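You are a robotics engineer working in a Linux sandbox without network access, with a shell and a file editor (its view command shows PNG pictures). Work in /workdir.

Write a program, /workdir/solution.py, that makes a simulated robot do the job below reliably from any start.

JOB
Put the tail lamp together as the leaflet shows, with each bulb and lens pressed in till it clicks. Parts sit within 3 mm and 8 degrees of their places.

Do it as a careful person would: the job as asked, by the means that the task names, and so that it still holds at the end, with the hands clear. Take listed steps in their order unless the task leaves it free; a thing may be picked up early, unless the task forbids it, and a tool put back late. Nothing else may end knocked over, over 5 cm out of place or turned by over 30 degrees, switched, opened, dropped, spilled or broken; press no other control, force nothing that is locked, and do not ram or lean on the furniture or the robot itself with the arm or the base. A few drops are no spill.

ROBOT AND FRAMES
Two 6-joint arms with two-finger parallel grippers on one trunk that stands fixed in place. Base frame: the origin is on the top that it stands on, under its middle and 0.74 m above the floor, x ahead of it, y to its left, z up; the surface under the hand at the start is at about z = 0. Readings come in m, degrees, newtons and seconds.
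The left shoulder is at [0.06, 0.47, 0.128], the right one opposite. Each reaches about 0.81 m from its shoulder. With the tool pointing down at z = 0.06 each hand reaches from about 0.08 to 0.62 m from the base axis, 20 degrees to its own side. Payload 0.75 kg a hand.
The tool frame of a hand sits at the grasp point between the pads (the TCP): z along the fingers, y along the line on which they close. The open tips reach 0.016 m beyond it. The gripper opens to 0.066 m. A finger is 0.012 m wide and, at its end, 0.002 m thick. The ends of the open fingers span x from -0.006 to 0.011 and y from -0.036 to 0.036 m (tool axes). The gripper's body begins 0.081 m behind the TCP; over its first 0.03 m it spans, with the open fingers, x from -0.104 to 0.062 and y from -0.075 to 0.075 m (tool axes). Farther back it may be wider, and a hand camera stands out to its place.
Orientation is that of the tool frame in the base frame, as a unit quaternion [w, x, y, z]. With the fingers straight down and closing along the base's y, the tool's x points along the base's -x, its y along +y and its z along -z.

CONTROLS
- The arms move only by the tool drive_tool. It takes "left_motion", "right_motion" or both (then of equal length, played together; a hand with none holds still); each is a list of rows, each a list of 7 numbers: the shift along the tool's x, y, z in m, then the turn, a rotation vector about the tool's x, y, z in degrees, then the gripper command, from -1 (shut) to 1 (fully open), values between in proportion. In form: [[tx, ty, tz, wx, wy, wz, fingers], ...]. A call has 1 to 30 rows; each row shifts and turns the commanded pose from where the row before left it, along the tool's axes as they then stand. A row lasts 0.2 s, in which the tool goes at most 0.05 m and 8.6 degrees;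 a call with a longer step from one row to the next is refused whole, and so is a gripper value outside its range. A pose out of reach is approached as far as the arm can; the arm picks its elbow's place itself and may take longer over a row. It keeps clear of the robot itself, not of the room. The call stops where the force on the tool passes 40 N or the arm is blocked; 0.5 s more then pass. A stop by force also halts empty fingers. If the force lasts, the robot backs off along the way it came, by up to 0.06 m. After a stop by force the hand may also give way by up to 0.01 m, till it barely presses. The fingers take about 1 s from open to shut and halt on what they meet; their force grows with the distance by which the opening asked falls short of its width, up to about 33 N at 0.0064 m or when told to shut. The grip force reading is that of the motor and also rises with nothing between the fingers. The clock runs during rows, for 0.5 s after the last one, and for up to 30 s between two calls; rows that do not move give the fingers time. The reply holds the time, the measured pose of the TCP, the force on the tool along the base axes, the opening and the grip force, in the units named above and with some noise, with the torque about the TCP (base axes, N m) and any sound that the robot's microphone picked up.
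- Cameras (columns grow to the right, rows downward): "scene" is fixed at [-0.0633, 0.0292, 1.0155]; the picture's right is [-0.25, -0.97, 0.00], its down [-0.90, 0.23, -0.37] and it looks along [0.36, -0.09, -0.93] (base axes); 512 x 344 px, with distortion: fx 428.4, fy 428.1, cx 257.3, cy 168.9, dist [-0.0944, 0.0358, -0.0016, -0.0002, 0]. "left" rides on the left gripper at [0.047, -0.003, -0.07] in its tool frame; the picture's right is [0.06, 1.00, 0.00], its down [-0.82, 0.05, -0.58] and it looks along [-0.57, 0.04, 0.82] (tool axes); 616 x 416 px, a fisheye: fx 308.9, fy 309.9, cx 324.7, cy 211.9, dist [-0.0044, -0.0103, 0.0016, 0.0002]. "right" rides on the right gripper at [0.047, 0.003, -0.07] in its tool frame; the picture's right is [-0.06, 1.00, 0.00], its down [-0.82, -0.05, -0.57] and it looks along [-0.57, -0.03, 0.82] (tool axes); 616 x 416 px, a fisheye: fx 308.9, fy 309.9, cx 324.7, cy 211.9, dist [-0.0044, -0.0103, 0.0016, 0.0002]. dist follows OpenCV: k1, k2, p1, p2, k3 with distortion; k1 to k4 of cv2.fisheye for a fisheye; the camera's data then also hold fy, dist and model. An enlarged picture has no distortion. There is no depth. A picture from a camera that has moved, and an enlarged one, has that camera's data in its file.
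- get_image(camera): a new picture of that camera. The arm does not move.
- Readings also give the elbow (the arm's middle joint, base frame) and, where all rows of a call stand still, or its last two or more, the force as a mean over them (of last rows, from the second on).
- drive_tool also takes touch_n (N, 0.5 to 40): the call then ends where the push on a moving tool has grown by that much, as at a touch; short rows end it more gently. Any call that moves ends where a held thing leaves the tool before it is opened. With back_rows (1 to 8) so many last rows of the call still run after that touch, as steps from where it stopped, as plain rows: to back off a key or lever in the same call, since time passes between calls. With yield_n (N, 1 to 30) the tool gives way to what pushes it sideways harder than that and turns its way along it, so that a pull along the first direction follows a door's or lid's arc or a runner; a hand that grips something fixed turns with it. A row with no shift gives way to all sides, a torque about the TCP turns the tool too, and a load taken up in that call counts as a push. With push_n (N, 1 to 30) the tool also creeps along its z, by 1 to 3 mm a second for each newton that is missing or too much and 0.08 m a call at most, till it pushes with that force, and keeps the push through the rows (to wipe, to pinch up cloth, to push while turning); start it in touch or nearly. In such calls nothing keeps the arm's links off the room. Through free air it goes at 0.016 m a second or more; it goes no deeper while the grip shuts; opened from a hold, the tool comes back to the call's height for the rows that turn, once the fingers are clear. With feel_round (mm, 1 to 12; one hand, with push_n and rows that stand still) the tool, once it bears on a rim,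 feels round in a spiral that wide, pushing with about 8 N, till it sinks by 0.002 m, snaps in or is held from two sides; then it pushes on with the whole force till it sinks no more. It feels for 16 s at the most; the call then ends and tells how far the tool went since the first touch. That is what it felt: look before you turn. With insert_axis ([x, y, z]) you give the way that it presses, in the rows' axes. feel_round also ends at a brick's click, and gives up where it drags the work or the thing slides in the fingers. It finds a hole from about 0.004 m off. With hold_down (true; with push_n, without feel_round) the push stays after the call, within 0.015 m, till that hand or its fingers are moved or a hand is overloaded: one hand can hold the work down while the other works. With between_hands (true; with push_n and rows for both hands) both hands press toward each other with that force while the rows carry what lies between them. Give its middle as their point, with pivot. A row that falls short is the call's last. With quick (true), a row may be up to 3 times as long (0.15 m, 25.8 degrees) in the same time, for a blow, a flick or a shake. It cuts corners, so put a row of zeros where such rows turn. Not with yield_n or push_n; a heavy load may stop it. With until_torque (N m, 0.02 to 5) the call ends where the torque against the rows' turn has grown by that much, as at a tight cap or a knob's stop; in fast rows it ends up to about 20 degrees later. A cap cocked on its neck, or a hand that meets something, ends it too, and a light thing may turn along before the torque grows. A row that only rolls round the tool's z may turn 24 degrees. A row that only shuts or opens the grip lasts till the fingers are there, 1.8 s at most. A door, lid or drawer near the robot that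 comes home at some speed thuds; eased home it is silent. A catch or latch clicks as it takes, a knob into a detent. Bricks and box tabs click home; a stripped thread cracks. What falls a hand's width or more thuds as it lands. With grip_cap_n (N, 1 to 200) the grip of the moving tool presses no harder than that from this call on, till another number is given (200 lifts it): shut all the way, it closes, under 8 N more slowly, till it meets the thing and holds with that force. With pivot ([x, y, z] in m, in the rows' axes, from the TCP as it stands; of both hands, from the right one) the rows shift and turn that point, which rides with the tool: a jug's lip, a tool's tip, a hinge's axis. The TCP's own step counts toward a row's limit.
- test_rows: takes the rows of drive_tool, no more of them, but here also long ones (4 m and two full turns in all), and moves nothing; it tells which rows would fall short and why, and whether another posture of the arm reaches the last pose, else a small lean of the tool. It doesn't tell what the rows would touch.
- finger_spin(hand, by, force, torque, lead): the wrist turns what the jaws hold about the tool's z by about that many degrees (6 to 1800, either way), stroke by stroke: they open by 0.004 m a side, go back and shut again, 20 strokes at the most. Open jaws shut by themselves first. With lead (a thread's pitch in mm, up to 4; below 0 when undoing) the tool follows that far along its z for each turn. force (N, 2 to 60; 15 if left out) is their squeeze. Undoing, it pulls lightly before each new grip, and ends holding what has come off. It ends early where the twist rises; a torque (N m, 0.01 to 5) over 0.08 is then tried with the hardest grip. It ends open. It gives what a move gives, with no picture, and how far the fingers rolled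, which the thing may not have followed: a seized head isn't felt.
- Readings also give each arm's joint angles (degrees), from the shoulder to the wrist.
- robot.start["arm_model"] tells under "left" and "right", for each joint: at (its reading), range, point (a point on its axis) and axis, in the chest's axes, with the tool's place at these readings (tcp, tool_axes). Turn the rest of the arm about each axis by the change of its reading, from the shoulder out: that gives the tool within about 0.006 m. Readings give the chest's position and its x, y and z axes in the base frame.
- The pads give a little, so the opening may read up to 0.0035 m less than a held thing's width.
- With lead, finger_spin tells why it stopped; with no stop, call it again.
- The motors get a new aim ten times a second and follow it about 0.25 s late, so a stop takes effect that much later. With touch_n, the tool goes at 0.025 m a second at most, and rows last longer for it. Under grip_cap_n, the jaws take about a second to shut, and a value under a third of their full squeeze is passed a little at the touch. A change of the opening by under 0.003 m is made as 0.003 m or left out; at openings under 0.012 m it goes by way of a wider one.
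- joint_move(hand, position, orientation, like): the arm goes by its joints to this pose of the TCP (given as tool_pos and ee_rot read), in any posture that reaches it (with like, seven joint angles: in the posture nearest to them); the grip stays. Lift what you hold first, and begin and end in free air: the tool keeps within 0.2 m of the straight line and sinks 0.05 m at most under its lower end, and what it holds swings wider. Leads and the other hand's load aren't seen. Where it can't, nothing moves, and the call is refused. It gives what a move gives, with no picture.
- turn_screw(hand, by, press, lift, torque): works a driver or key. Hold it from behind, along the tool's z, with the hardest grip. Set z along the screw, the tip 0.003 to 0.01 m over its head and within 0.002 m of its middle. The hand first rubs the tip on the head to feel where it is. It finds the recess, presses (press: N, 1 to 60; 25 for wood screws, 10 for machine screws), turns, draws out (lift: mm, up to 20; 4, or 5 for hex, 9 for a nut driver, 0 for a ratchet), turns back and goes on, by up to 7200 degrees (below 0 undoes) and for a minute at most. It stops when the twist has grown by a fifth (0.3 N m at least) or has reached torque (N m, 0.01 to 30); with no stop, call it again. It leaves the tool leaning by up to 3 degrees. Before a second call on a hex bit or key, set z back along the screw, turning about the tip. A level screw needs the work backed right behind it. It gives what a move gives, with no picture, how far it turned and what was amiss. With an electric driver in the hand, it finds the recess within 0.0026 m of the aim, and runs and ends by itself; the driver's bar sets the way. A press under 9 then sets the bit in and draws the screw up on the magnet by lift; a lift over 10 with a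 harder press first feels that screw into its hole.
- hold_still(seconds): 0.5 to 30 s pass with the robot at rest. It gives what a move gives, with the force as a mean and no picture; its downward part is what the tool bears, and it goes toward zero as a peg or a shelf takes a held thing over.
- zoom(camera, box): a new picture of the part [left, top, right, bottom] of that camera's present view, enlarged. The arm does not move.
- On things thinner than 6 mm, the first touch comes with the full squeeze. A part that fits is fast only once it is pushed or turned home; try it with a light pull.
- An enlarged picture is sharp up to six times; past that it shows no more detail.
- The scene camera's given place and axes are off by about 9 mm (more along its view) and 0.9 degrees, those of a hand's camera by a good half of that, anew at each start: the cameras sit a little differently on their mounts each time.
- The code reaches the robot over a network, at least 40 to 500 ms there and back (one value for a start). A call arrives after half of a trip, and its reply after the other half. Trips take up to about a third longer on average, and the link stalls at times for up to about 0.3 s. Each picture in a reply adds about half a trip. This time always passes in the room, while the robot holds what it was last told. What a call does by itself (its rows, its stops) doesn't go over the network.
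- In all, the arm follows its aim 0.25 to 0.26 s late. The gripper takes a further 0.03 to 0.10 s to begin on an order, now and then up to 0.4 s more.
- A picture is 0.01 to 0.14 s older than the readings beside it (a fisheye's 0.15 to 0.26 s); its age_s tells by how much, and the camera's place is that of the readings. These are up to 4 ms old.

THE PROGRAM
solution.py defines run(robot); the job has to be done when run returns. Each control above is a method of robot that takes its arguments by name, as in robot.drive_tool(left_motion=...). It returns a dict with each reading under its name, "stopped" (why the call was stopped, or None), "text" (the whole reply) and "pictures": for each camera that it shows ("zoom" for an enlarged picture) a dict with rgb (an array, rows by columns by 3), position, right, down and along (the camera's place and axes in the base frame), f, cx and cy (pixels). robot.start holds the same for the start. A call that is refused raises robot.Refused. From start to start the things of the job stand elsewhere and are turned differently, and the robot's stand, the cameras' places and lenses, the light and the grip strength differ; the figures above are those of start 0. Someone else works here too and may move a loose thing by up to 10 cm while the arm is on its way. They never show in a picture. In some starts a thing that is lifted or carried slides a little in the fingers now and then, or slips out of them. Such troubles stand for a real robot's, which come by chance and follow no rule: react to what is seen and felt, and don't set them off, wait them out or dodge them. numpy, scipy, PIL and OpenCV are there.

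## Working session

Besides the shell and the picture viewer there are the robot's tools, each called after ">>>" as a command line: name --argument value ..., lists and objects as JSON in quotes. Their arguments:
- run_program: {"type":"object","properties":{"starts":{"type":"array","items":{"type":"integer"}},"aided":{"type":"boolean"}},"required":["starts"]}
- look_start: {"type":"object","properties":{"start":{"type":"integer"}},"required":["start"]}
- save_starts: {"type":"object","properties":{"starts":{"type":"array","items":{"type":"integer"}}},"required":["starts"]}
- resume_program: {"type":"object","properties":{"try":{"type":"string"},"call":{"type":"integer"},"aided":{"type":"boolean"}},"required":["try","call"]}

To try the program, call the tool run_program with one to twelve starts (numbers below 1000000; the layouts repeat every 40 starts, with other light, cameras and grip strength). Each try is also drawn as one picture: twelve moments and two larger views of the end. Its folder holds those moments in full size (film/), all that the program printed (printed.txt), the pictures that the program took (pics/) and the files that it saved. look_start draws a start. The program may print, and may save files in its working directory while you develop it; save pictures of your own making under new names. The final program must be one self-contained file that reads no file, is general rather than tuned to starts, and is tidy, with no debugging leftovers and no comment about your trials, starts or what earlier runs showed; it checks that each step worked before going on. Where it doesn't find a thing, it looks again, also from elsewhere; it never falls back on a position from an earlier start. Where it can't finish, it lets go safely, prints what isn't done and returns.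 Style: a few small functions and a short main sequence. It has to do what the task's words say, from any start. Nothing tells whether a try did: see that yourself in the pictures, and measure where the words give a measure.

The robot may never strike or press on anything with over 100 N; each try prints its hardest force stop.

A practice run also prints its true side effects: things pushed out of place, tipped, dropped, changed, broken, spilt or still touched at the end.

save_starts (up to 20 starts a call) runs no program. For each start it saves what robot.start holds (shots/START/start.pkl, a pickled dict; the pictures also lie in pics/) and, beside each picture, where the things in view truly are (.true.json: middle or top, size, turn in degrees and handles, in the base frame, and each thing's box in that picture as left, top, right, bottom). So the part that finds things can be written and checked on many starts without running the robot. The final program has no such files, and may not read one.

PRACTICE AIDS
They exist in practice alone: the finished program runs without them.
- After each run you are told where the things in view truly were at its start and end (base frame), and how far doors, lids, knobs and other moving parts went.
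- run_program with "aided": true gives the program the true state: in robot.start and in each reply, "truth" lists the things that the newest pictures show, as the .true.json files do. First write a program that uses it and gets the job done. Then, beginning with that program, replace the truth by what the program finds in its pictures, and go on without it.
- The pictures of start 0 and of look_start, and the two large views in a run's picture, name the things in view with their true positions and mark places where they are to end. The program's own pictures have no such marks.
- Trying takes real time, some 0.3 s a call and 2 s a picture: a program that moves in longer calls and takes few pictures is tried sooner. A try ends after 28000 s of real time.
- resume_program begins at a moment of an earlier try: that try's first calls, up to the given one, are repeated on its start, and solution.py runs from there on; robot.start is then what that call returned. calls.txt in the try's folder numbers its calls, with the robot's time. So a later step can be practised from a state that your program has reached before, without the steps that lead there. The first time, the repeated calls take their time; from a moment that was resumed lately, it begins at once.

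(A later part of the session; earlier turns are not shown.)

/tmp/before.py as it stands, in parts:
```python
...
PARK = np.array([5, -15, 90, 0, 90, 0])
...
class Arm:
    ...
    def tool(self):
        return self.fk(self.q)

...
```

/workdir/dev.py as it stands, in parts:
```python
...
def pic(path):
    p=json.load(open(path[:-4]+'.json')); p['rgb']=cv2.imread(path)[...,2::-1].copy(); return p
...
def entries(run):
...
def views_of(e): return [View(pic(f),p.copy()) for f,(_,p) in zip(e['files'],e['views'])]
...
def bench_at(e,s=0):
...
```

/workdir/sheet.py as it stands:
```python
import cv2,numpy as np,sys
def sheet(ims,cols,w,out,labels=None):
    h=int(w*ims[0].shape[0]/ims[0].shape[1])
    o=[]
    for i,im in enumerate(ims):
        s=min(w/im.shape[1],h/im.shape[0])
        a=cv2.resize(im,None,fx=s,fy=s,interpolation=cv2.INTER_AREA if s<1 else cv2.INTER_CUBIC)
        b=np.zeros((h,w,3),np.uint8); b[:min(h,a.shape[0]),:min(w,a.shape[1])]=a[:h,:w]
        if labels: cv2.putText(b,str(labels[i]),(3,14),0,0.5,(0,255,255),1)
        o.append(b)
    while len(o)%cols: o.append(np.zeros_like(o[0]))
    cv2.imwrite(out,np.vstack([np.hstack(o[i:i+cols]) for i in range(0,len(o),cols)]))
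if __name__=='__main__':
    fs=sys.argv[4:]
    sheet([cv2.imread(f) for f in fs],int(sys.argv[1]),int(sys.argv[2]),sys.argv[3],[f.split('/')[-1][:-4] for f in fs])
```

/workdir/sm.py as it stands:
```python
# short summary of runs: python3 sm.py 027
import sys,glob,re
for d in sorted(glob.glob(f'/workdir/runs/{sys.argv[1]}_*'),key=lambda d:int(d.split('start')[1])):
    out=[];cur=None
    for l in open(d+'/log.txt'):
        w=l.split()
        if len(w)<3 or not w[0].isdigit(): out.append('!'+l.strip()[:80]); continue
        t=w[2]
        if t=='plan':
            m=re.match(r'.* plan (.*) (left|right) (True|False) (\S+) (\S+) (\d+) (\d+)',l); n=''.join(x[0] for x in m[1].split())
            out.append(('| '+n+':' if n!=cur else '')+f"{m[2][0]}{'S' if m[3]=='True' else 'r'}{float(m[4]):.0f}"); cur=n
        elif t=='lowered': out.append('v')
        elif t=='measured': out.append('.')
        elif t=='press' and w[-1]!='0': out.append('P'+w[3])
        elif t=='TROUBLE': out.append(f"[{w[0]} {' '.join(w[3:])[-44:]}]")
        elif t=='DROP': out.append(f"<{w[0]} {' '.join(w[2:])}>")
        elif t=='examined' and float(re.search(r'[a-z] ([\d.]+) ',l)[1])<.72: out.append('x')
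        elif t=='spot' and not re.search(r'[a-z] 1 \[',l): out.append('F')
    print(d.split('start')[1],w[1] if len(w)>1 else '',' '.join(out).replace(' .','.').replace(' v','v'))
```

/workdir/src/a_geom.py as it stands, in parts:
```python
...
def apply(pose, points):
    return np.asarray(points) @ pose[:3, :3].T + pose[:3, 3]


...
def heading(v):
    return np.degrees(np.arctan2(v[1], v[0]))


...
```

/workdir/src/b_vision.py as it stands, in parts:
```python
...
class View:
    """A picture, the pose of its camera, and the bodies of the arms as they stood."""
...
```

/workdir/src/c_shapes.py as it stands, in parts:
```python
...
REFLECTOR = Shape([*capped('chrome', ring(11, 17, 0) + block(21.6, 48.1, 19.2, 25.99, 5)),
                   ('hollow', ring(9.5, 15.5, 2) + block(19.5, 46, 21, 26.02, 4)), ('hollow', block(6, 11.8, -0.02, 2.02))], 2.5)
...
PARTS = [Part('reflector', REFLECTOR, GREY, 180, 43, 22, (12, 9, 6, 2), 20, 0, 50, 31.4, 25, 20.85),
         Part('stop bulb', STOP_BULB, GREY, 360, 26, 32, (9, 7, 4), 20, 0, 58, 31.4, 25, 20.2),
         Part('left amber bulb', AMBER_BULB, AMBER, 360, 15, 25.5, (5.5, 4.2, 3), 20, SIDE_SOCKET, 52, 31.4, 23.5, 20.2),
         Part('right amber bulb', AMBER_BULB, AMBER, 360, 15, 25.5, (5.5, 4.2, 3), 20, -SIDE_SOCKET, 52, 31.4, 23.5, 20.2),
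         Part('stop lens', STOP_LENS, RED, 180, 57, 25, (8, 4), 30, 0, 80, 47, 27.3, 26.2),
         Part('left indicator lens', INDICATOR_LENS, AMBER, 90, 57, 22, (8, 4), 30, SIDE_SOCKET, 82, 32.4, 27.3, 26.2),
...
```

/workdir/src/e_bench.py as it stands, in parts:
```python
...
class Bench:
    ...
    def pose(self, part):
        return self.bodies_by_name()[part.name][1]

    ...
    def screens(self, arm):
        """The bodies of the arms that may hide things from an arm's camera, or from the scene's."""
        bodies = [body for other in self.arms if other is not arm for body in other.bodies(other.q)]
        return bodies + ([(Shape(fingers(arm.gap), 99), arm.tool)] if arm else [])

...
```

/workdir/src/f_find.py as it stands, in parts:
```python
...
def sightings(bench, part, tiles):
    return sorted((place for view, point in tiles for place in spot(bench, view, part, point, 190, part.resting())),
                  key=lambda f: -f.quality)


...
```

>>> run_program --starts '[4001,4002,4006,4007,4008,4011,4012,4013,4017,4018,4019,4020]'

```text
start 4001: the program ran to its end; ended at 1170 s after 455 calls; force stops 0; side effects: none; picture: runs/046_start4001/film.png
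truly, at the start (base frame, m): lamp reflector middle [0.384, 0.334, 0.013], turned -135.0 degrees; stop bulb middle [0.071, 0.261, 0.013], turned 142.0 degrees; amber bulb middle [0.389, 0.236, 0.008], turned 72.0 degrees; amber bulb middle [0.158, 0.066, 0.008], turned 4.0 degrees; stop lens middle [0.199, -0.352, 0.023], turned -149.0 degrees; indicator lens middle [0.472, -0.3, 0.02], turned 79.0 degrees; indicator lens middle [0.108, 0.0, 0.02], turned 34.0 degrees; leaflet middle [0.544, 0.023, 0.133], turned -95.0 degrees
truly, at the end (base frame, m): lamp reflector middle [0.315, 0.03, 0.033], turned 90.0 degrees; stop bulb middle [0.315, 0.03, 0.043], turned 90.0 degrees; amber bulb middle [0.315, 0.118, 0.039], turned 90.0 degrees; amber bulb middle [0.315, -0.058, 0.039], turned -90.0 degrees; stop lens middle [0.315, 0.03, 0.049], turned 90.0 degrees; indicator lens middle [0.315, -0.058, 0.046], turned -90.0 degrees; indicator lens middle [0.315, 0.118, 0.046], turned 90.0 degrees

start 4002: the program ran to its end; ended at 1296 s after 495 calls; force stops 0; side effects: none; picture: runs/046_start4002/film.png
truly, at the start (base frame, m): lamp reflector middle [0.124, 0.259, 0.013], turned -47.0 degrees; stop bulb middle [0.381, 0.427, 0.013], turned -87.0 degrees; amber bulb middle [0.409, 0.197, 0.008], turned -39.0 degrees; amber bulb middle [0.425, 0.048, 0.008], turned 122.0 degrees; stop lens middle [0.409, -0.332, 0.023], turned 54.0 degrees; indicator lens middle [0.426, -0.042, 0.02], turned -73.0 degrees; indicator lens middle [0.272, -0.356, 0.02], turned -158.0 degrees; leaflet middle [0.578, 0.058, 0.133], turned -91.0 degrees
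truly, at the end (base frame, m): lamp reflector middle [0.315, 0.029, 0.033], turned -90.0 degrees; stop bulb middle [0.315, 0.03, 0.043], turned -90.0 degrees; amber bulb middle [0.315, 0.118, 0.039], turned 88.0 degrees; amber bulb middle [0.315, -0.058, 0.039], turned 90.0 degrees; stop lens middle [0.315, 0.03, 0.049], turned 90.0 degrees; indicator lens middle [0.315, 0.118, 0.046], turned -90.0 degrees; indicator lens middle [0.315, -0.058, 0.046], turned -90.0 degrees

start 4006: the program ran to its end; ended at 1151 s after 477 calls; force stops 0; side effects: none; picture: runs/046_start4006/film.png
truly, at the start (base frame, m): lamp reflector middle [0.404, -0.013, 0.013], turned 151.0 degrees; stop bulb middle [0.15, 0.165, 0.013], turned 176.0 degrees; amber bulb middle [0.336, 0.317, 0.008], turned 126.0 degrees; amber bulb middle [0.364, 0.212, 0.008], turned 16.0 degrees; stop lens middle [0.12, -0.066, 0.023], turned -114.0 degrees; indicator lens middle [0.273, -0.278, 0.02], turned 162.0 degrees; indicator lens middle [0.403, -0.243, 0.02], turned 160.0 degrees; leaflet middle [0.576, 0.036, 0.133], turned -89.0 degrees
truly, at the end (base frame, m): lamp reflector middle [0.315, 0.03, 0.033], turned 90.0 degrees; stop bulb middle [0.315, 0.03, 0.043], turned 89.0 degrees; amber bulb middle [0.315, 0.118, 0.039], turned 90.0 degrees; amber bulb middle [0.315, -0.058, 0.039], turned 90.0 degrees; stop lens middle [0.315, 0.03, 0.049], turned 90.0 degrees; indicator lens middle [0.315, -0.058, 0.046], turned 90.0 degrees; indicator lens middle [0.315, 0.118, 0.046], turned -90.0 degrees

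start 4007: the program ran to its end; ended at 1380 s after 545 calls; force stops 0; side effects: none; picture: runs/046_start4007/film.png
truly, at the start (base frame, m): lamp reflector middle [0.38, 0.308, 0.013], turned -45.0 degrees; stop bulb middle [0.124, -0.101, 0.013], turned -167.0 degrees; amber bulb middle [0.212, 0.381, 0.008], turned -23.0 degrees; amber bulb middle [0.085, -0.004, 0.008], turned 50.0 degrees; stop lens middle [0.242, -0.254, 0.023], turned 59.0 degrees; indicator lens middle [0.24, -0.448, 0.02], turned 87.0 degrees; indicator lens middle [0.006, -0.173, 0.02], turned -63.0 degrees; leaflet middle [0.507, -0.04, 0.133], turned -87.0 degrees
truly, at the end (base frame, m): lamp reflector middle [0.265, -0.02, 0.033], turned -90.0 degrees; stop bulb middle [0.265, -0.02, 0.043], turned -89.0 degrees; amber bulb middle [0.265, 0.068, 0.039], turned 90.0 degrees; stop lens middle [0.265, -0.02, 0.049], turned 90.0 degrees; indicator lens middle [0.265, -0.108, 0.046], turned -90.0 degrees; indicator lens middle [0.265, 0.068, 0.046], turned 90.0 degrees

start 4008: the program ran to its end; ended at 1564 s after 632 calls; force stops 0; side effects: none; picture: runs/046_start4008/film.png
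truly, at the start (base frame, m): lamp reflector middle [0.238, 0.452, 0.013], turned 158.0 degrees; stop bulb middle [0.337, 0.262, 0.013], turned 104.0 degrees; amber bulb middle [0.358, 0.19, 0.008], turned 148.0 degrees; amber bulb middle [0.494, 0.222, 0.008], turned -22.0 degrees; stop lens middle [0.12, -0.119, 0.023], turned -139.0 degrees; indicator lens middle [0.091, -0.264, 0.02], turned 75.0 degrees; indicator lens middle [0.278, -0.3, 0.02], turned 142.0 degrees; leaflet middle [0.54, -0.05, 0.133], turned -102.0 degrees
truly, at the end (base frame, m): lamp reflector middle [0.315, 0.03, 0.033], turned 90.0 degrees; stop bulb middle [0.315, 0.03, 0.043], turned 90.0 degrees; amber bulb middle [0.315, -0.058, 0.039], turned 90.0 degrees; amber bulb middle [0.315, 0.118, 0.039], turned 90.0 degrees; stop lens middle [0.315, 0.03, 0.049], turned 90.0 degrees; indicator lens middle [0.315, 0.118, 0.046], turned -90.0 degrees; indicator lens middle [0.315, -0.058, 0.046], turned 90.0 degrees

start 4011: the program ran to its end; ended at 1164 s after 482 calls; force stops 0; side effects: none; picture: runs/046_start4011/film.png
truly, at the start (base frame, m): lamp reflector middle [0.436, 0.283, 0.013], turned 154.0 degrees; stop bulb middle [0.093, 0.219, 0.013], turned -45.0 degrees; amber bulb middle [0.413, 0.012, 0.008], turned 170.0 degrees; amber bulb middle [0.305, 0.267, 0.008], turned 97.0 degrees; stop lens middle [0.367, -0.207, 0.023], turned 126.0 degrees; indicator lens middle [0.099, -0.148, 0.02], turned 1.0 degrees; indicator lens middle [0.184, -0.273, 0.02], turned 158.0 degrees; leaflet middle [0.571, 0.012, 0.133], turned -92.0 degrees
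truly, at the end (base frame, m): lamp reflector middle [0.315, 0.03, 0.033], turned 90.0 degrees; amber bulb middle [0.315, -0.058, 0.039], turned -89.0 degrees; amber bulb middle [0.315, 0.118, 0.039], turned 89.0 degrees; stop lens middle [0.315, 0.03, 0.049], turned -90.0 degrees; indicator lens middle [0.315, 0.118, 0.046], turned -90.0 degrees; indicator lens middle [0.315, -0.058, 0.046], turned 90.0 degrees

start 4012: the program ran to its end; ended at 1280 s after 540 calls; force stops 0; side effects: none; picture: runs/046_start4012/film.png
truly, at the start (base frame, m): lamp reflector middle [0.026, 0.178, 0.013], turned -54.0 degrees; stop bulb middle [0.424, 0.056, 0.013], turned -41.0 degrees; amber bulb middle [0.492, 0.297, 0.008], turned 75.0 degrees; amber bulb middle [0.405, -0.114, 0.008], turned 23.0 degrees; stop lens middle [0.332, -0.296, 0.023], turned 24.0 degrees; indicator lens middle [0.128, -0.15, 0.02], turned -59.0 degrees; indicator lens middle [0.299, -0.186, 0.02], turned 19.0 degrees; leaflet middle [0.574, 0.03, 0.133], turned -90.0 degrees
truly, at the end (base frame, m): stop bulb middle [0.315, 0.03, 0.043], turned 89.0 degrees; amber bulb middle [0.315, 0.118, 0.039], turned -91.0 degrees; amber bulb middle [0.315, -0.058, 0.039], turned -90.0 degrees; stop lens middle [0.315, 0.03, 0.049], turned 90.0 degrees; indicator lens middle [0.315, 0.118, 0.046], turned -90.0 degrees; indicator lens middle [0.315, -0.058, 0.046], turned 90.0 degrees

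start 4013: the program ran to its end; ended at 1197 s after 530 calls; force stops 0; side effects: none; picture: runs/046_start4013/film.png
truly, at the start (base frame, m): lamp reflector middle [0.31, 0.312, 0.013], turned 107.0 degrees; stop bulb middle [0.112, 0.274, 0.013], turned 83.0 degrees; amber bulb middle [0.316, 0.221, 0.008], turned -66.0 degrees; amber bulb middle [0.254, 0.037, 0.01], turned -117.0 degrees; stop lens middle [0.131, -0.049, 0.023], turned -138.0 degrees; indicator lens middle [0.406, 0.039, 0.02], turned 116.0 degrees; indicator lens middle [0.18, -0.299, 0.02], turned -125.0 degrees; leaflet middle [0.569, -0.004, 0.133], turned -87.0 degrees
truly, at the end (base frame, m): lamp reflector middle [0.315, 0.03, 0.033], turned 90.0 degrees; stop bulb middle [0.315, 0.03, 0.043], turned -90.0 degrees; amber bulb middle [0.315, 0.118, 0.039], turned 90.0 degrees; amber bulb middle [0.315, -0.058, 0.039], turned 91.0 degrees; stop lens middle [0.315, 0.03, 0.049], turned 90.0 degrees; indicator lens middle [0.315, 0.118, 0.046], turned 90.0 degrees; indicator lens middle [0.315, -0.058, 0.046], turned 91.0 degrees

start 4017: the program ran to its end; ended at 1229 s after 464 calls; force stops 0; side effects: none; picture: runs/046_start4017/film.png
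truly, at the start (base frame, m): lamp reflector middle [0.008, 0.128, 0.013], turned -21.0 degrees; stop bulb middle [0.15, 0.052, 0.014], turned 122.0 degrees; amber bulb middle [0.315, 0.293, 0.008], turned 55.0 degrees; amber bulb middle [0.16, 0.23, 0.011], turned -76.0 degrees; stop lens middle [0.312, -0.061, 0.023], turned -108.0 degrees; indicator lens middle [0.096, -0.3, 0.02], turned 48.0 degrees; indicator lens middle [0.397, -0.271, 0.02], turned -98.0 degrees; leaflet middle [0.476, 0.001, 0.133], turned -91.0 degrees
truly, at the end (base frame, m): stop bulb middle [0.215, 0.03, 0.043], turned 90.0 degrees; amber bulb middle [0.215, 0.118, 0.039], turned 88.0 degrees; amber bulb middle [0.215, -0.058, 0.039], turned 89.0 degrees; stop lens middle [0.215, 0.03, 0.049], turned -90.0 degrees; indicator lens middle [0.215, -0.058, 0.046], turned 90.0 degrees; indicator lens middle [0.215, 0.118, 0.046], turned -90.0 degrees

start 4018: the program ran to its end; ended at 1229 s after 528 calls; force stops 0; side effects: none; picture: runs/046_start4018/film.png
truly, at the start (base frame, m): lamp reflector middle [0.061, 0.117, 0.013], turned -20.0 degrees; stop bulb middle [0.327, 0.265, 0.013], turned -54.0 degrees; amber bulb middle [0.39, 0.229, 0.008], turned -157.0 degrees; amber bulb middle [0.229, 0.007, 0.008], turned 46.0 degrees; stop lens middle [0.222, -0.181, 0.023], turned 30.0 degrees; indicator lens middle [0.329, -0.364, 0.02], turned -135.0 degrees; indicator lens middle [0.189, -0.311, 0.02], turned -56.0 degrees; leaflet middle [0.573, 0.045, 0.133], turned -89.0 degrees
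truly, at the end (base frame, m): stop bulb middle [0.315, 0.03, 0.043], turned 89.0 degrees; amber bulb middle [0.315, 0.118, 0.039], turned 88.0 degrees; amber bulb middle [0.315, -0.058, 0.039], turned 91.0 degrees; stop lens middle [0.315, 0.03, 0.049], turned 90.0 degrees; indicator lens middle [0.315, -0.058, 0.046], turned 90.0 degrees; indicator lens middle [0.315, 0.118, 0.046], turned -90.0 degrees

start 4019: the program ran to its end; ended at 2160 s after 785 calls; force stops 0; side effects: none; picture: runs/046_start4019/film.png
truly, at the start (base frame, m): lamp reflector middle [0.422, 0.256, 0.013], turned 164.0 degrees; stop bulb middle [0.32, 0.147, 0.013], turned -11.0 degrees; amber bulb middle [0.113, 0.066, 0.008], turned -34.0 degrees; amber bulb middle [0.207, 0.232, 0.008], turned 107.0 degrees; stop lens middle [0.272, -0.349, 0.023], turned -149.0 degrees; indicator lens middle [0.138, -0.234, 0.02], turned -128.0 degrees; indicator lens middle [0.26, -0.242, 0.02], turned 17.0 degrees; leaflet middle [0.474, -0.02, 0.133], turned -90.0 degrees
truly, at the end (base frame, m): lamp reflector middle [0.366, 0.348, 0.013], turned -124.0 degrees; stop bulb middle [0.32, 0.147, 0.013], turned -11.0 degrees; amber bulb middle [0.113, 0.066, 0.008], turned -34.0 degrees; amber bulb middle [0.207, 0.232, 0.008], turned 107.0 degrees; stop lens middle [0.272, -0.349, 0.023], turned -149.0 degrees; indicator lens middle [0.138, -0.234, 0.02], turned -128.0 degrees; indicator lens middle [0.26, -0.242, 0.02], turned 17.0 degrees
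Not done: reflector, stop bulb, left amber bulb, right amber bulb, stop lens, left indicator lens, right indicator lens (could not put the reflector in).

start 4020: the program ran to its end; ended at 1406 s after 575 calls; force stops 0; side effects: none; picture: runs/046_start4020/film.png
truly, at the start (base frame, m): lamp reflector middle [0.33, 0.226, 0.013], turned 157.0 degrees; stop bulb middle [0.397, 0.335, 0.013], turned -76.0 degrees; amber bulb middle [0.355, 0.133, 0.018], turned 101.0 degrees; amber bulb middle [0.388, 0.069, 0.008], turned -47.0 degrees; stop lens middle [0.255, -0.348, 0.023], turned -77.0 degrees; indicator lens middle [0.215, -0.107, 0.02], turned 72.0 degrees; indicator lens middle [0.409, -0.034, 0.02], turned 29.0 degrees; leaflet middle [0.574, -0.031, 0.133], turned -89.0 degrees
truly, at the end (base frame, m): lamp reflector middle [0.315, 0.03, 0.033], turned 90.0 degrees; stop bulb middle [0.315, 0.03, 0.043], turned 90.0 degrees; amber bulb middle [0.315, 0.118, 0.039], turned 91.0 degrees; amber bulb middle [0.315, -0.058, 0.039], turned -90.0 degrees; stop lens middle [0.315, 0.03, 0.049], turned 90.0 degrees; indicator lens middle [0.315, -0.058, 0.046], turned 90.0 degrees; indicator lens middle [0.315, 0.118, 0.046], turned 90.0 degrees
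```

```bash
cd /workdir; python3 sm.py 046 | cut -c1-330; grep -c "heard: snap" runs/046*/log.txt | sed 's/.*start//' | tr '\n' ' '; echo; grep -v -E "calibrated|trued|knocked" runs/046_start4019/log.txt | cut -c1-170 | head -75
```

```text
4001 1163s | r:lS2...v. | sb:lS19....v. P20 | lab:lS15...v. P16 | rab:lr31 rS20....v. P16 | sl:rS2.....v. P24 | lil:lS5...v. P20 | ril:rS0...v. P24
4002 1288s | r:lS3...v. | sb:lS20 [128 stop bulb the stop bulb is not where it was] lS30...v. P16 | lab:lr28 lS20....v. P16 | rab:lr30 lS21...v. P16 | sl:rS1...v. P24 | lil:lS3....v. P24 | ril:rS0...v. P20
4006 1144s | r:lS5....v. | sb:lS19...v. P16 | lab:lS19...v. P16 | rab:lS25...v. P16 | sl:lS13 [295 stop lens the stop lens is not where it was] rS1......v. P24 | lil:rS5.....v. P24 | ril:rS0...v. P24
4007 1372s x | r:lS2.....v. | sb:rr32 rS17....v. P16 | lab:lr30 lS22...v. P4 | rab:lr63 rS42...v. P16 | sl:rS0....v. P24 | lil:rr24 rS1...v. P24 | ril:rS2...v. P24
4008 1556s F x x x x | r:lS4.....v. | sb:lS20...v. P20 | lab:lS28...v. P16 | rab:lr38 lS25...v.....v. P16 | sl:rS5...v. P24 | lil:rr8 lS1...v. P20 | ril:rS0......v. P24
4011 1157s | r:lS3 [88 reflector the reflector is not where it was] lS12....v. | sb:lr34 lS23...v. P20 | lab:lS19...v. P16 | rab:lr31 rS24...v. P16 | sl:rS1...v. P24 | lil:rS6......v. P20 | ril:rS0....v. P24
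4012 1273s | r:lr20 lS2...v. | sb:lS26.....v. P20 | lab:lr31 [210 bulb the left amber bulb is not where it was] lr39 lS21...v. P16 | rab:rr30 rS22....v. P16 | sl:rS0....v. P24 | lil:rS6...v. P24 | ril:rS0......v. P20
4013 1189s | r:lS2......v. | sb:lr32 rS19.....v. P20 | lab:lS24...v. P20 | rab:rr40 rS25.......v. P12 | sl:rS7...v. P28 | lil:lS4...v. P24 | ril:rS0......v. P20
4017 1221s | r:lr32 lS3...v. | sb:lr27 lS16...v. P16 | lab:lS18...v. P4 | rab:lr28 lS21...v. P16 | sl:rS0...v. P24 | lil:rS3...v. P20 | ril:rS1...v. P20
4018 1222s | r:lS10 [89 reflector the reflector is not where it was] lS4...v. | sb:lS23.....v. P20 | lab:lr28 lS21...v. P16 | rab:lr29 lr27 lS20.....v. P16 | sl:rS1.....v. P24 | lil:rS7...v. P20 | ril:rS0...v. P20
4019 2155s | r:lS5 [95 ; the commanded pose is now the measured one] F F x x F F x x F x x F F F rr629 [162 reflector the fingers missed the reflector] x F x x F x x F x F F x F F [221 r found no way to take hold of the reflector] F x x F x x F F x x F F x F F [278 r found no way to take hold of the reflector] F x x F F x F F x 
4020 1398s x x | r:lS2...v. | sb:lS19...v. P16 | lab:lr37 lS18...v. P20 | rab:lr35 rr31 rS17....v.....v. P16 | sl:rS1....v. P24 | lil:rr3 lS0...v. P24 | ril:rS0....v. P24
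4001/log.txt:6 4002/log.txt:6 4006/log.txt:6 4007/log.txt:6 4008/log.txt:6 4011/log.txt:6 4012/log.txt:6 4013/log.txt:6 4017/log.txt:6 4018/log.txt:6 4019/log.txt:0 4020/log.txt:6 
3 4s mount left 0.98 [  1.3  -0.3 -12.4  -0.1   0.3  -0.4]
6 10s mount right 0.95 [ 0.9  2.5 -0.2  0.1 -0.3 -0.4]
11 26s housing left 0.77671164 [ 6.6  9.9  2.   1.7  0.1 -2.3]
14 35s housing left 0.84242475 [-4.   0.3 -0.7  0.5 -0.6 -0.2]
16 46s housing left 0.8886116 [-2.7  0.2  0.6 -0.3  0.5  0.1]
20 60s housing left 0.7596714 [-0.1 -2.   0.9 -0.4 -0.1 -0. ]
22 68s housing left 0.8494915 [-0.2  0.7 -0.1 -0.   0.3  0.1]
26 81s housing right 0.78395 [-27.9   5.6  -0.9   1.8   4.1   0.7]
29 91s housing right 0.79985285 [ 0.7  2.6  4.2  1.1  0.7 -0.3]
31 102s housing right 0.85421723 [-1.4 -0.8 -0.6  0.6  0.7  0.4]
35 116s housing right 0.7595264 [-0.1  0.9  1.1  0.3 -0.2  0.1]
37 124s housing right 0.8737541 [-0.3 -0.3 -0.  -0.6  0.1  0.1]
41 138s fixture leaflet 0.41367072 [-7.  -0.3  0.6 -0.1  0.  -0.1] [477.7 -27.7]
44 142s fixture rack 0.7472642 [ 4.3 -3.9  0.6 -0.   0.  -0.1] [132.3 222.7]
52 148s scanned
55 181s spot stop lens 1 [(0.94, 2)]
56 181s examined stop lens 0.95 0.1 [ 272.5 -352.8   23.4] [0. 0. 1.]
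58 184s spot left indicator lens 1 [(0.96, 6)]
59 184s examined left indicator lens 0.96 0.1 [ 260.6 -245.8   19.8] [0. 0. 1.]
61 186s spot right indicator lens 1 [(0.96, 2)]
62 186s examined right indicator lens 0.96 0.1 [ 138.7 -236.7   20.2] [0. 0. 1.]
66 195s spot right amber bulb 1 [(0.88, 1)]
69 200s examined right amber bulb 0.96 0 [115.4  62.9   7.7] [0. 1. 0.]
71 205s spot stop bulb 1 [(0.71, 4), (0.46, 120)]
74 208s examined stop bulb 0.79 0 [323.8 141.4  12.5] [0. 1. 0.]
76 215s spot left amber bulb 1 [(0.91, 3)]
79 218s examined left amber bulb 0.95 0 [212.2 227.1   8.4] [0. 1. 0.]
81 224s spot reflector 1 [(0.81, 8), (0.32, 59)]
82 224s examined reflector 0.98 0 [428.2 249.9  12.3] [0. 0. 1.]
82 224s surveyed
84 226s spot reflector 1 [(0.86, 2), (0.34, 131)]
85 226s examined reflector 0.98 0 [428.1 249.6  12.1] [ 0. -0.  1.]
85 226s plan reflector left True 5.46 43 15 15 [216.1 -24.   25. ]
88 236s pregrasp reflector 0.93 0.95 [-0.4  0.  -0.2  0.4 -0.  -0. ]
93 247s gripped reflector 42.2 18.1 [-0.   1.3  0.7  0.1 -0.1  0.2]
95 258s told drive_tool ['heard: thud', 'stopped in row 26 (left hand): the held thing left the tool; the commanded pose is now the measured one']
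95 258s TROUBLE reflector stopped in row 26 (left hand): the held thing left the tool; the commanded pose is now the measured one
99 263s spot reflector 1 [(0.36, 116), (0.35, 65)]
101 265s spot reflector 10 [(0.59, 120), (0.46, 81), (0.43, 55), (0.43, 106), (0.42, 123)]
103 275s spot reflector 10 [(0.66, 86), (0.59, 120), (0.58, 95), (0.57, 94), (0.56, 125)]
106 287s examined reflector 0.69 0 [124.5 217.8   9.2] [ 0.2  0.  -1. ]
116 304s spot reflector 1 [(0.63, 10), (0.62, 63)]
117 304s examined reflector 0.62 0 [135.7 193.3  12.3] [-0.  0.  1.]
119 306s spot reflector 10 [(0.73, 65), (0.67, 28), (0.67, 31), (0.65, 50), (0.65, 60)]
121 316s spot reflector 10 [(0.71, 5), (0.65, 27), (0.64, 31), (0.62, 54), (0.62, 44)]
124 327s examined reflector 0.69 0 [126.6 253.2   9.8] [ 0.2 -0.  -1. ]
126 336s spot reflector 1 [(0.66, 13), (0.61, 68)]
127 336s examined reflector 0.49 0 [120.2 193.1  13.1] [-0. -0.  1.]
129 339s spot reflector 10 [(0.67, 15), (0.67, 54), (0.66, 34), (0.66, 69), (0.66, 30)]
132 349s examined reflector 0.69 0 [126.8 248.5   8.9] [ 0.3 -0.  -1. ]
134 359s spot reflector 1 [(0.68, 54), (0.61, 20)]
136 361s spot reflector 1 [(0.77, 122), (0.63, 2)]
137 361s examined reflector 0.59 0 [214.8 103.6  12.6] [0. 0. 1.]
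139 364s spot reflector 10 [(0.65, 32), (0.62, 32), (0.62, 50), (0.62, 42), (0.61, 24)]
142 375s examined reflector 0.73 0 [137.3 253.3  18.2] [ 0.  0. -1.]
144 385s spot reflector 1 [(0.47, 103), (0.46, 111)]
146 387s spot reflector 10 [(0.72, 64), (0.7, 64), (0.61, 63), (0.58, 95), (0.57, 62)]
150 403s spot reflector 10 [(0.72, 8), (0.68, 6), (0.66, 32), (0.64, 12), (0.6, 119)]
154 415s examined reflector 0.81 0 [215.8 -24.3  18.4] [ 0.  -0.1 -1. ]
154 415s plan reflector right False 629.06 43 10 90 [279.9 268.5  46. ]
157 432s pregrasp reflector 0.78 0.73 [-1.7 -0.9 -0.1 -0.   0.   0.1]
160 438s gripped reflector 63.8 18.5 [ 0.5 -0.  -1.3  0.1 -0.3 -0.3]
162 442s TROUBLE reflector the fingers missed the reflector
165 447s spot reflector 1 [(0.5, 7), (0.46, 44)]
166 447s examined reflector 0.53 0 [213.  -28.4  12.8] [-0. -0.  1.]
168 450s spot reflector 10 [(0.75, 23), (0.73, 23), (0.71, 21), (0.6, 13), (0.58, 63)]
171 461s examined reflector 0.65 0 [219.8 -24.1  46.2] [ 0.2 -0.   1. ]
181 481s spot reflector 1 [(0.66, 64), (0.65, 10)]
183 484s spot reflector 1 [(0.77, 56), (0.64, 3)]
184 484s examined reflector 0.46 0 [125.9 193.7  13.3] [-0. -0.  1.]
186 486s spot reflector 10 [(0.71, 32), (0.64, 34), (0.63, 29), (0.62, 113), (0.62, 11)]
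189 497s examined reflector 0.59 0 [144.9 201.7  32.3] [-0.7  0.   0.7]
191 508s spot reflector 1 [(0.72, 29), (0.71, 119)]
192 508s examined reflector 0.58 0 [133.9 207.4  13.5] [0. 0. 1.]
194 510s spot reflector 10 [(0.67, 32), (0.66, 31), (0.66, 68), (0.65, 14), (0.63, 35)]
```

View /workdir/runs/046_start4019/film.png

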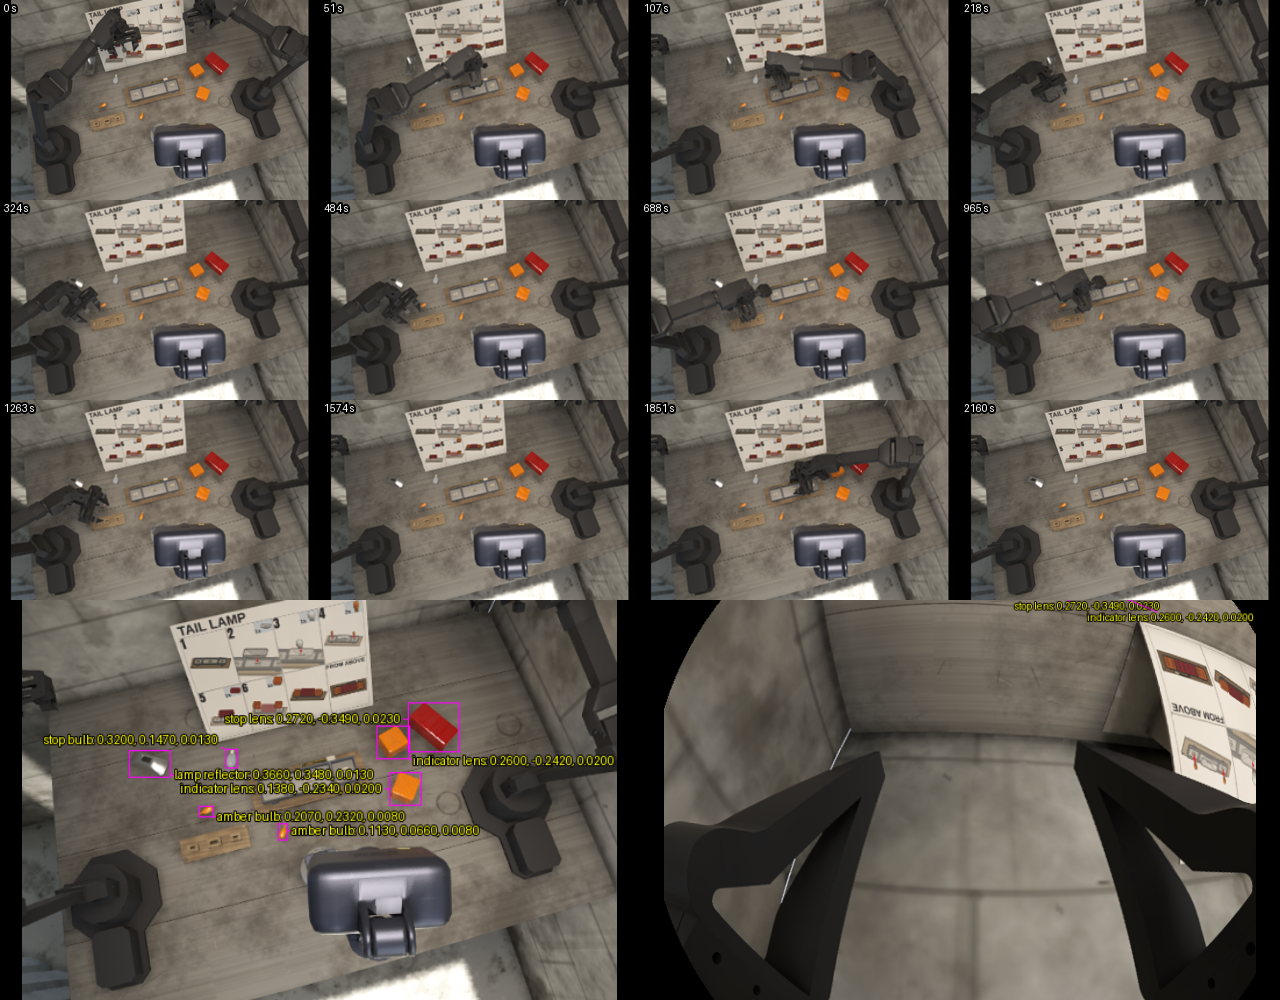

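```bash
cd /workdir; sed -n 1,81p dev.py | grep -n -E "^def |^class " ; sed -n 93,118p runs/046_start4019/calls.txt | tr '\n' ';'; ls runs/046_start4019/pics | sed -n '1,3p'; ls runs/046_start4019/pics | grep png | sed -n '38,52p' | tr '\n' ' '; python3 - <<'E'
from mlib import *
L=entries('046_start4019')
for e in L:
    c=int(e['line'].split()[0])
    if e['tag'][0] in('TROUBLE','spot','examined') and 95<=c<=160:
        print(c,e['tag'][0],apply(e['things']['reflector'],REFLECTOR.middle).round(), [apply(p[0],REFLECTOR.middle).round().tolist() for p in e.get('places',[])[:2]])
b=bench_at([e for e in L if e['tag'][0]=='TROUBLE'][0],19); print(b.arms[0].tool.round(), b.arms[0].gap)
E
grep -n -A14 "^def entries\|^def views_of\|^def pic" dev.py | head -60
```

```text
4:def load(*parts):
11:def pic(path):
13:def draw(view,shape,pose,others=(),img=None,scale=1,col=(0,255,0),gamma=.75):
20:def match1(w,S,T,o,reach):
23:def with_arms(e):
30:def things_of(e,*but):
33:def bundle(fn,P,free,groups,rounds,spacing=3,prior=3.):
63:def entries(run):
74:def views_of(e): return [View(pic(f),p.copy()) for f,(_,p) in zip(e['files'],e['views'])]
75:def closeup(v,S,pose,size=400,margin=8,others=()):
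93 247.4 s drive_tool;94 249.5 s drive_tool;95 257.5 s drive_tool;96 259.1 s drive_tool;97 259.9 s joint_move;98 263.3 s drive_tool;99 263.3 s zoom;100 265.0 s drive_tool;101 265.1 s zoom;102 275.4 s drive_tool;103 275.4 s zoom;104 284.5 s zoom;105 286.8 s drive_tool;106 286.8 s zoom;107 296.5 s drive_tool;108 296.5 s zoom;109 296.6 s zoom;110 296.7 s zoom;111 296.8 s zoom;112 296.9 s zoom;113 296.9 s zoom;114 300.7 s joint_move;115 303.9 s drive_tool;116 303.9 s zoom;117 304.3 s zoom;118 306.1 s drive_tool;000_left.json
000_left.png
000_right.json
095_zoom.png 096_zoom.png 099_zoom.png 101_zoom.png 102_zoom.png 104_zoom.png 105_zoom.png 109_zoom.png 122_zoom.png 124_zoom.png 126_zoom.png 127_zoom.png 130_zoom.png 132_zoom.png 133_zoom.png 95 TROUBLE [357. 200. 192.] []
99 spot [357. 200.  15.] [[355.0, 84.0, 13.0], [413.0, 232.0, 13.0]]
101 spot [357. 200.  15.] [[242.0, 181.0, 43.0], [351.0, 124.0, 43.0]]
103 spot [357. 200.  15.] [[158.0, 197.0, 40.0], [126.0, 191.0, 15.0]]
106 examined [158. 197.  40.] []
116 spot [357. 200.  15.] [[138.0, 192.0, 13.0], [122.0, 248.0, 13.0]]
117 examined [357. 200.  15.] []
119 spot [357. 200.  15.] [[126.0, 250.0, 16.0], [130.0, 198.0, 38.0]]
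121 spot [357. 200.  15.] [[126.0, 255.0, 13.0], [131.0, 244.0, 42.0]]
124 examined [126. 255.  13.] []
126 spot [357. 200.  15.] [[122.0, 192.0, 13.0], [130.0, 250.0, 13.0]]
127 examined [357. 200.  15.] []
129 spot [357. 200.  15.] [[138.0, 189.0, 24.0], [131.0, 231.0, 36.0]]
132 examined [138. 189.  24.] []
134 spot [357. 200.  15.] [[138.0, 196.0, 13.0], [132.0, 252.0, 13.0]]
136 spot [357. 200.  15.] [[216.0, 102.0, 13.0], [138.0, 194.0, 13.0]]
137 examined [357. 200.  15.] []
139 spot [357. 200.  15.] [[128.0, 242.0, 42.0], [126.0, 243.0, 43.0]]
142 examined [128. 242.  42.] []
144 spot [357. 200.  15.] [[215.0, 148.0, 13.0], [217.0, -64.0, 13.0]]
146 spot [357. 200.  15.] [[217.0, -16.0, 42.0], [217.0, -16.0, 42.0]]
150 spot [357. 200.  15.] [[217.0, -22.0, 47.0], [213.0, -20.0, 45.0]]
154 examined [217. -22.  47.] []
[[  0.   1.   0. 350.]
 [  1.   0.  -0. 198.]
 [ -0.   0.  -1. 209.]
 [  0.   0.   0.   1.]] 0.0
11:def pic(path):
12-    p=json.load(open(path[:-4]+'.json')); p['rgb']=cv2.imread(path)[...,2::-1].copy(); return p
13-def draw(view,shape,pose,others=(),img=None,scale=1,col=(0,255,0),gamma=.75):
14-    if img is None: img=cv2.resize((255*(view.rgb[...,::-1]/255)**gamma).astype(np.uint8),None,fx=scale,fy=scale,interpolation=cv2.INTER_CUBIC)
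15-    i,s,c=outline(view,shape,pose,others)
16-    for p,k in zip(view.project(apply(pose,shape.points[i])),c): cv2.circle(img,tuple((((p+.5)*scale-.5)*8).round().astype(int)),8,col if k.any() else (255,0,255),-1,cv2.LINE_AA,3)
17-    return img
18-from collections import namedtuple as _nt
19-_M=_nt('M','index goal normal weight')
20-def match1(w,S,T,o,reach):
21-    m=match(w,S,T,o,reach); k=np.arange(len(m.index)),(np.sqrt(m.weight)*np.exp(-2*(m.offset/reach)**2)).argmax(1) if len(m.index) else np.zeros(0,int)
22-    return _M(m.index,m.pixels+m.normal*(m.offset[k]/(m.normal**2).sum(1))[:,None],m.normal,m.weight[k])
23-def with_arms(e):
24-    arms=[]
25-    for (q,gap),side in zip(e['arms'],(1,-1)):
--
63:def entries(run):
64-    run=run if run.startswith('/') else '/workdir/runs/'+run
65-    calls=[int(l.split()[0]) for l in open(run+'/calls.txt') if l.split()[-1]=='zoom']
66-    files=dict(zip(calls,sorted(glob.glob(run+'/pics/*_zoom.png'),key=lambda p:int(os.path.basename(p).split('_')[0]))))
67-    f=open(run+'/log.pkl','rb'); L=[]
68-    try:
69-        while 1: L.append(pickle.load(f))
70-    except EOFError: pass
71-    if isinstance(L[0],list): L=L[0]
72-    for e in L: e['files']=[files.get(c) for c,_ in e['views']]
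73-    return L
74:def views_of(e): return [View(pic(f),p.copy()) for f,(_,p) in zip(e['files'],e['views'])]
75-def closeup(v,S,pose,size=400,margin=8,others=()):
76-    p=apply(pose,S.middle); c=v.project(p); r=v.scale(p)*(S.radius+margin); k=size/2/r
77-    M=np.array([[k,0,size/2-c[0]*k],[0,k,size/2-c[1]*k]])
78-    im=cv2.warpAffine((255*(v.rgb[...,::-1]/255)**.8).astype(np.uint8),M,(size,size),flags=cv2.INTER_CUBIC)
79-    i,s,ch=outline(v,S,pose,others)
80-    for q,kk in zip(v.project(apply(pose,S.points[i])),ch): cv2.circle(im,tuple(((M@np.r_[q,1])*8).round().astype(int)),8,(0,255,0) if kk.any() else (255,0,255),-1,cv2.LINE_AA,3)
81-    return im
82-def bench_at(e,s=0):
83-    class R: pass
84-    r=R(); r.start=pickle.load(open(f'/workdir/shots/{s}/start.pkl','rb')); b=Bench(r); NS['log']=lambda *a,**k:None
85-    SH={'wall':WALL,'housing':HOUSING,'rack':RACK,'leaflet':LEAFLET,**{p.name:p.shape for p in PARTS}}
86-    b.things={n:(SH[n],T) for n,T in e['things'].items()}
87-    for k,(a,(q,gap)) in enumerate(zip(b.arms,e['arms'])):
88-        if 'zeros' in e: a.zero=e['zeros'][k]; a.mount=e['mounts'][k]
```

```bash
cd /workdir; cat > t110.py <<'E'
from mlib import *
run='/workdir/runs/046_start4019'; L=entries(run)
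calls=[int(l.split()[0]) for l in open(run+'/calls.txt') if l.split()[-1]=='zoom']
files=dict(zip(calls,sorted(glob.glob(run+'/pics/*_zoom.png'),key=lambda p:int(os.path.basename(p).split('_')[0]))))
S=[e for e in L if e['tag'][0]=='scanned'][0]; e=[e for e in L if e['line'].startswith('116 ')][0]; b=bench_at(e,19)
for a in b.arms: a.read=PARK-a.zero
pts=np.array(list(product((100, 400), (-340, 0, 340), [0])))
tiles=[(View(pic(files[c]),S['views'][0][1],b.screens(None)),p) for c,p in zip(range(108,114),pts)]
t=time.time()
for f in sightings(b,PARTS[0],tiles)[:14]: print(round(float(f.quality),2),apply(f.pose,REFLECTOR.middle).round(),round(heading(f.pose[:,0])))
print(time.time()-t)
v=views_of([e for e in L if e['line'].startswith('99 ')][0])[0]
cv2.imwrite('v/a.png',np.hstack([cv2.resize(x.rgb[...,::-1].astype(np.uint8),(600,600)) for x in (tiles[5][0],v)]))
E
python3 t110.py
```

```text
0.73 [130. 186.  13.] 0
0.73 [130. 182.  13.] 0
0.69 [114. 244.  13.] 0
0.64 [356. 332.  13.] 150
0.56 [  76. -504.   13.] 7
0.55 [ 16. -16.  13.] 172
0.54 [   8. -392.   13.] 135
0.53 [204. 156.  13.] 0
0.53 [ -88. -108.   13.] 142
0.52 [ -84. -142.   13.] 60
0.52 [ 228. -318.   13.] 158
0.51 [ -80. -420.   13.] 90
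0.51 [ 222. -318.   13.] 158
0.51 [ 196. -294.   13.] 38
2.430370330810547
```

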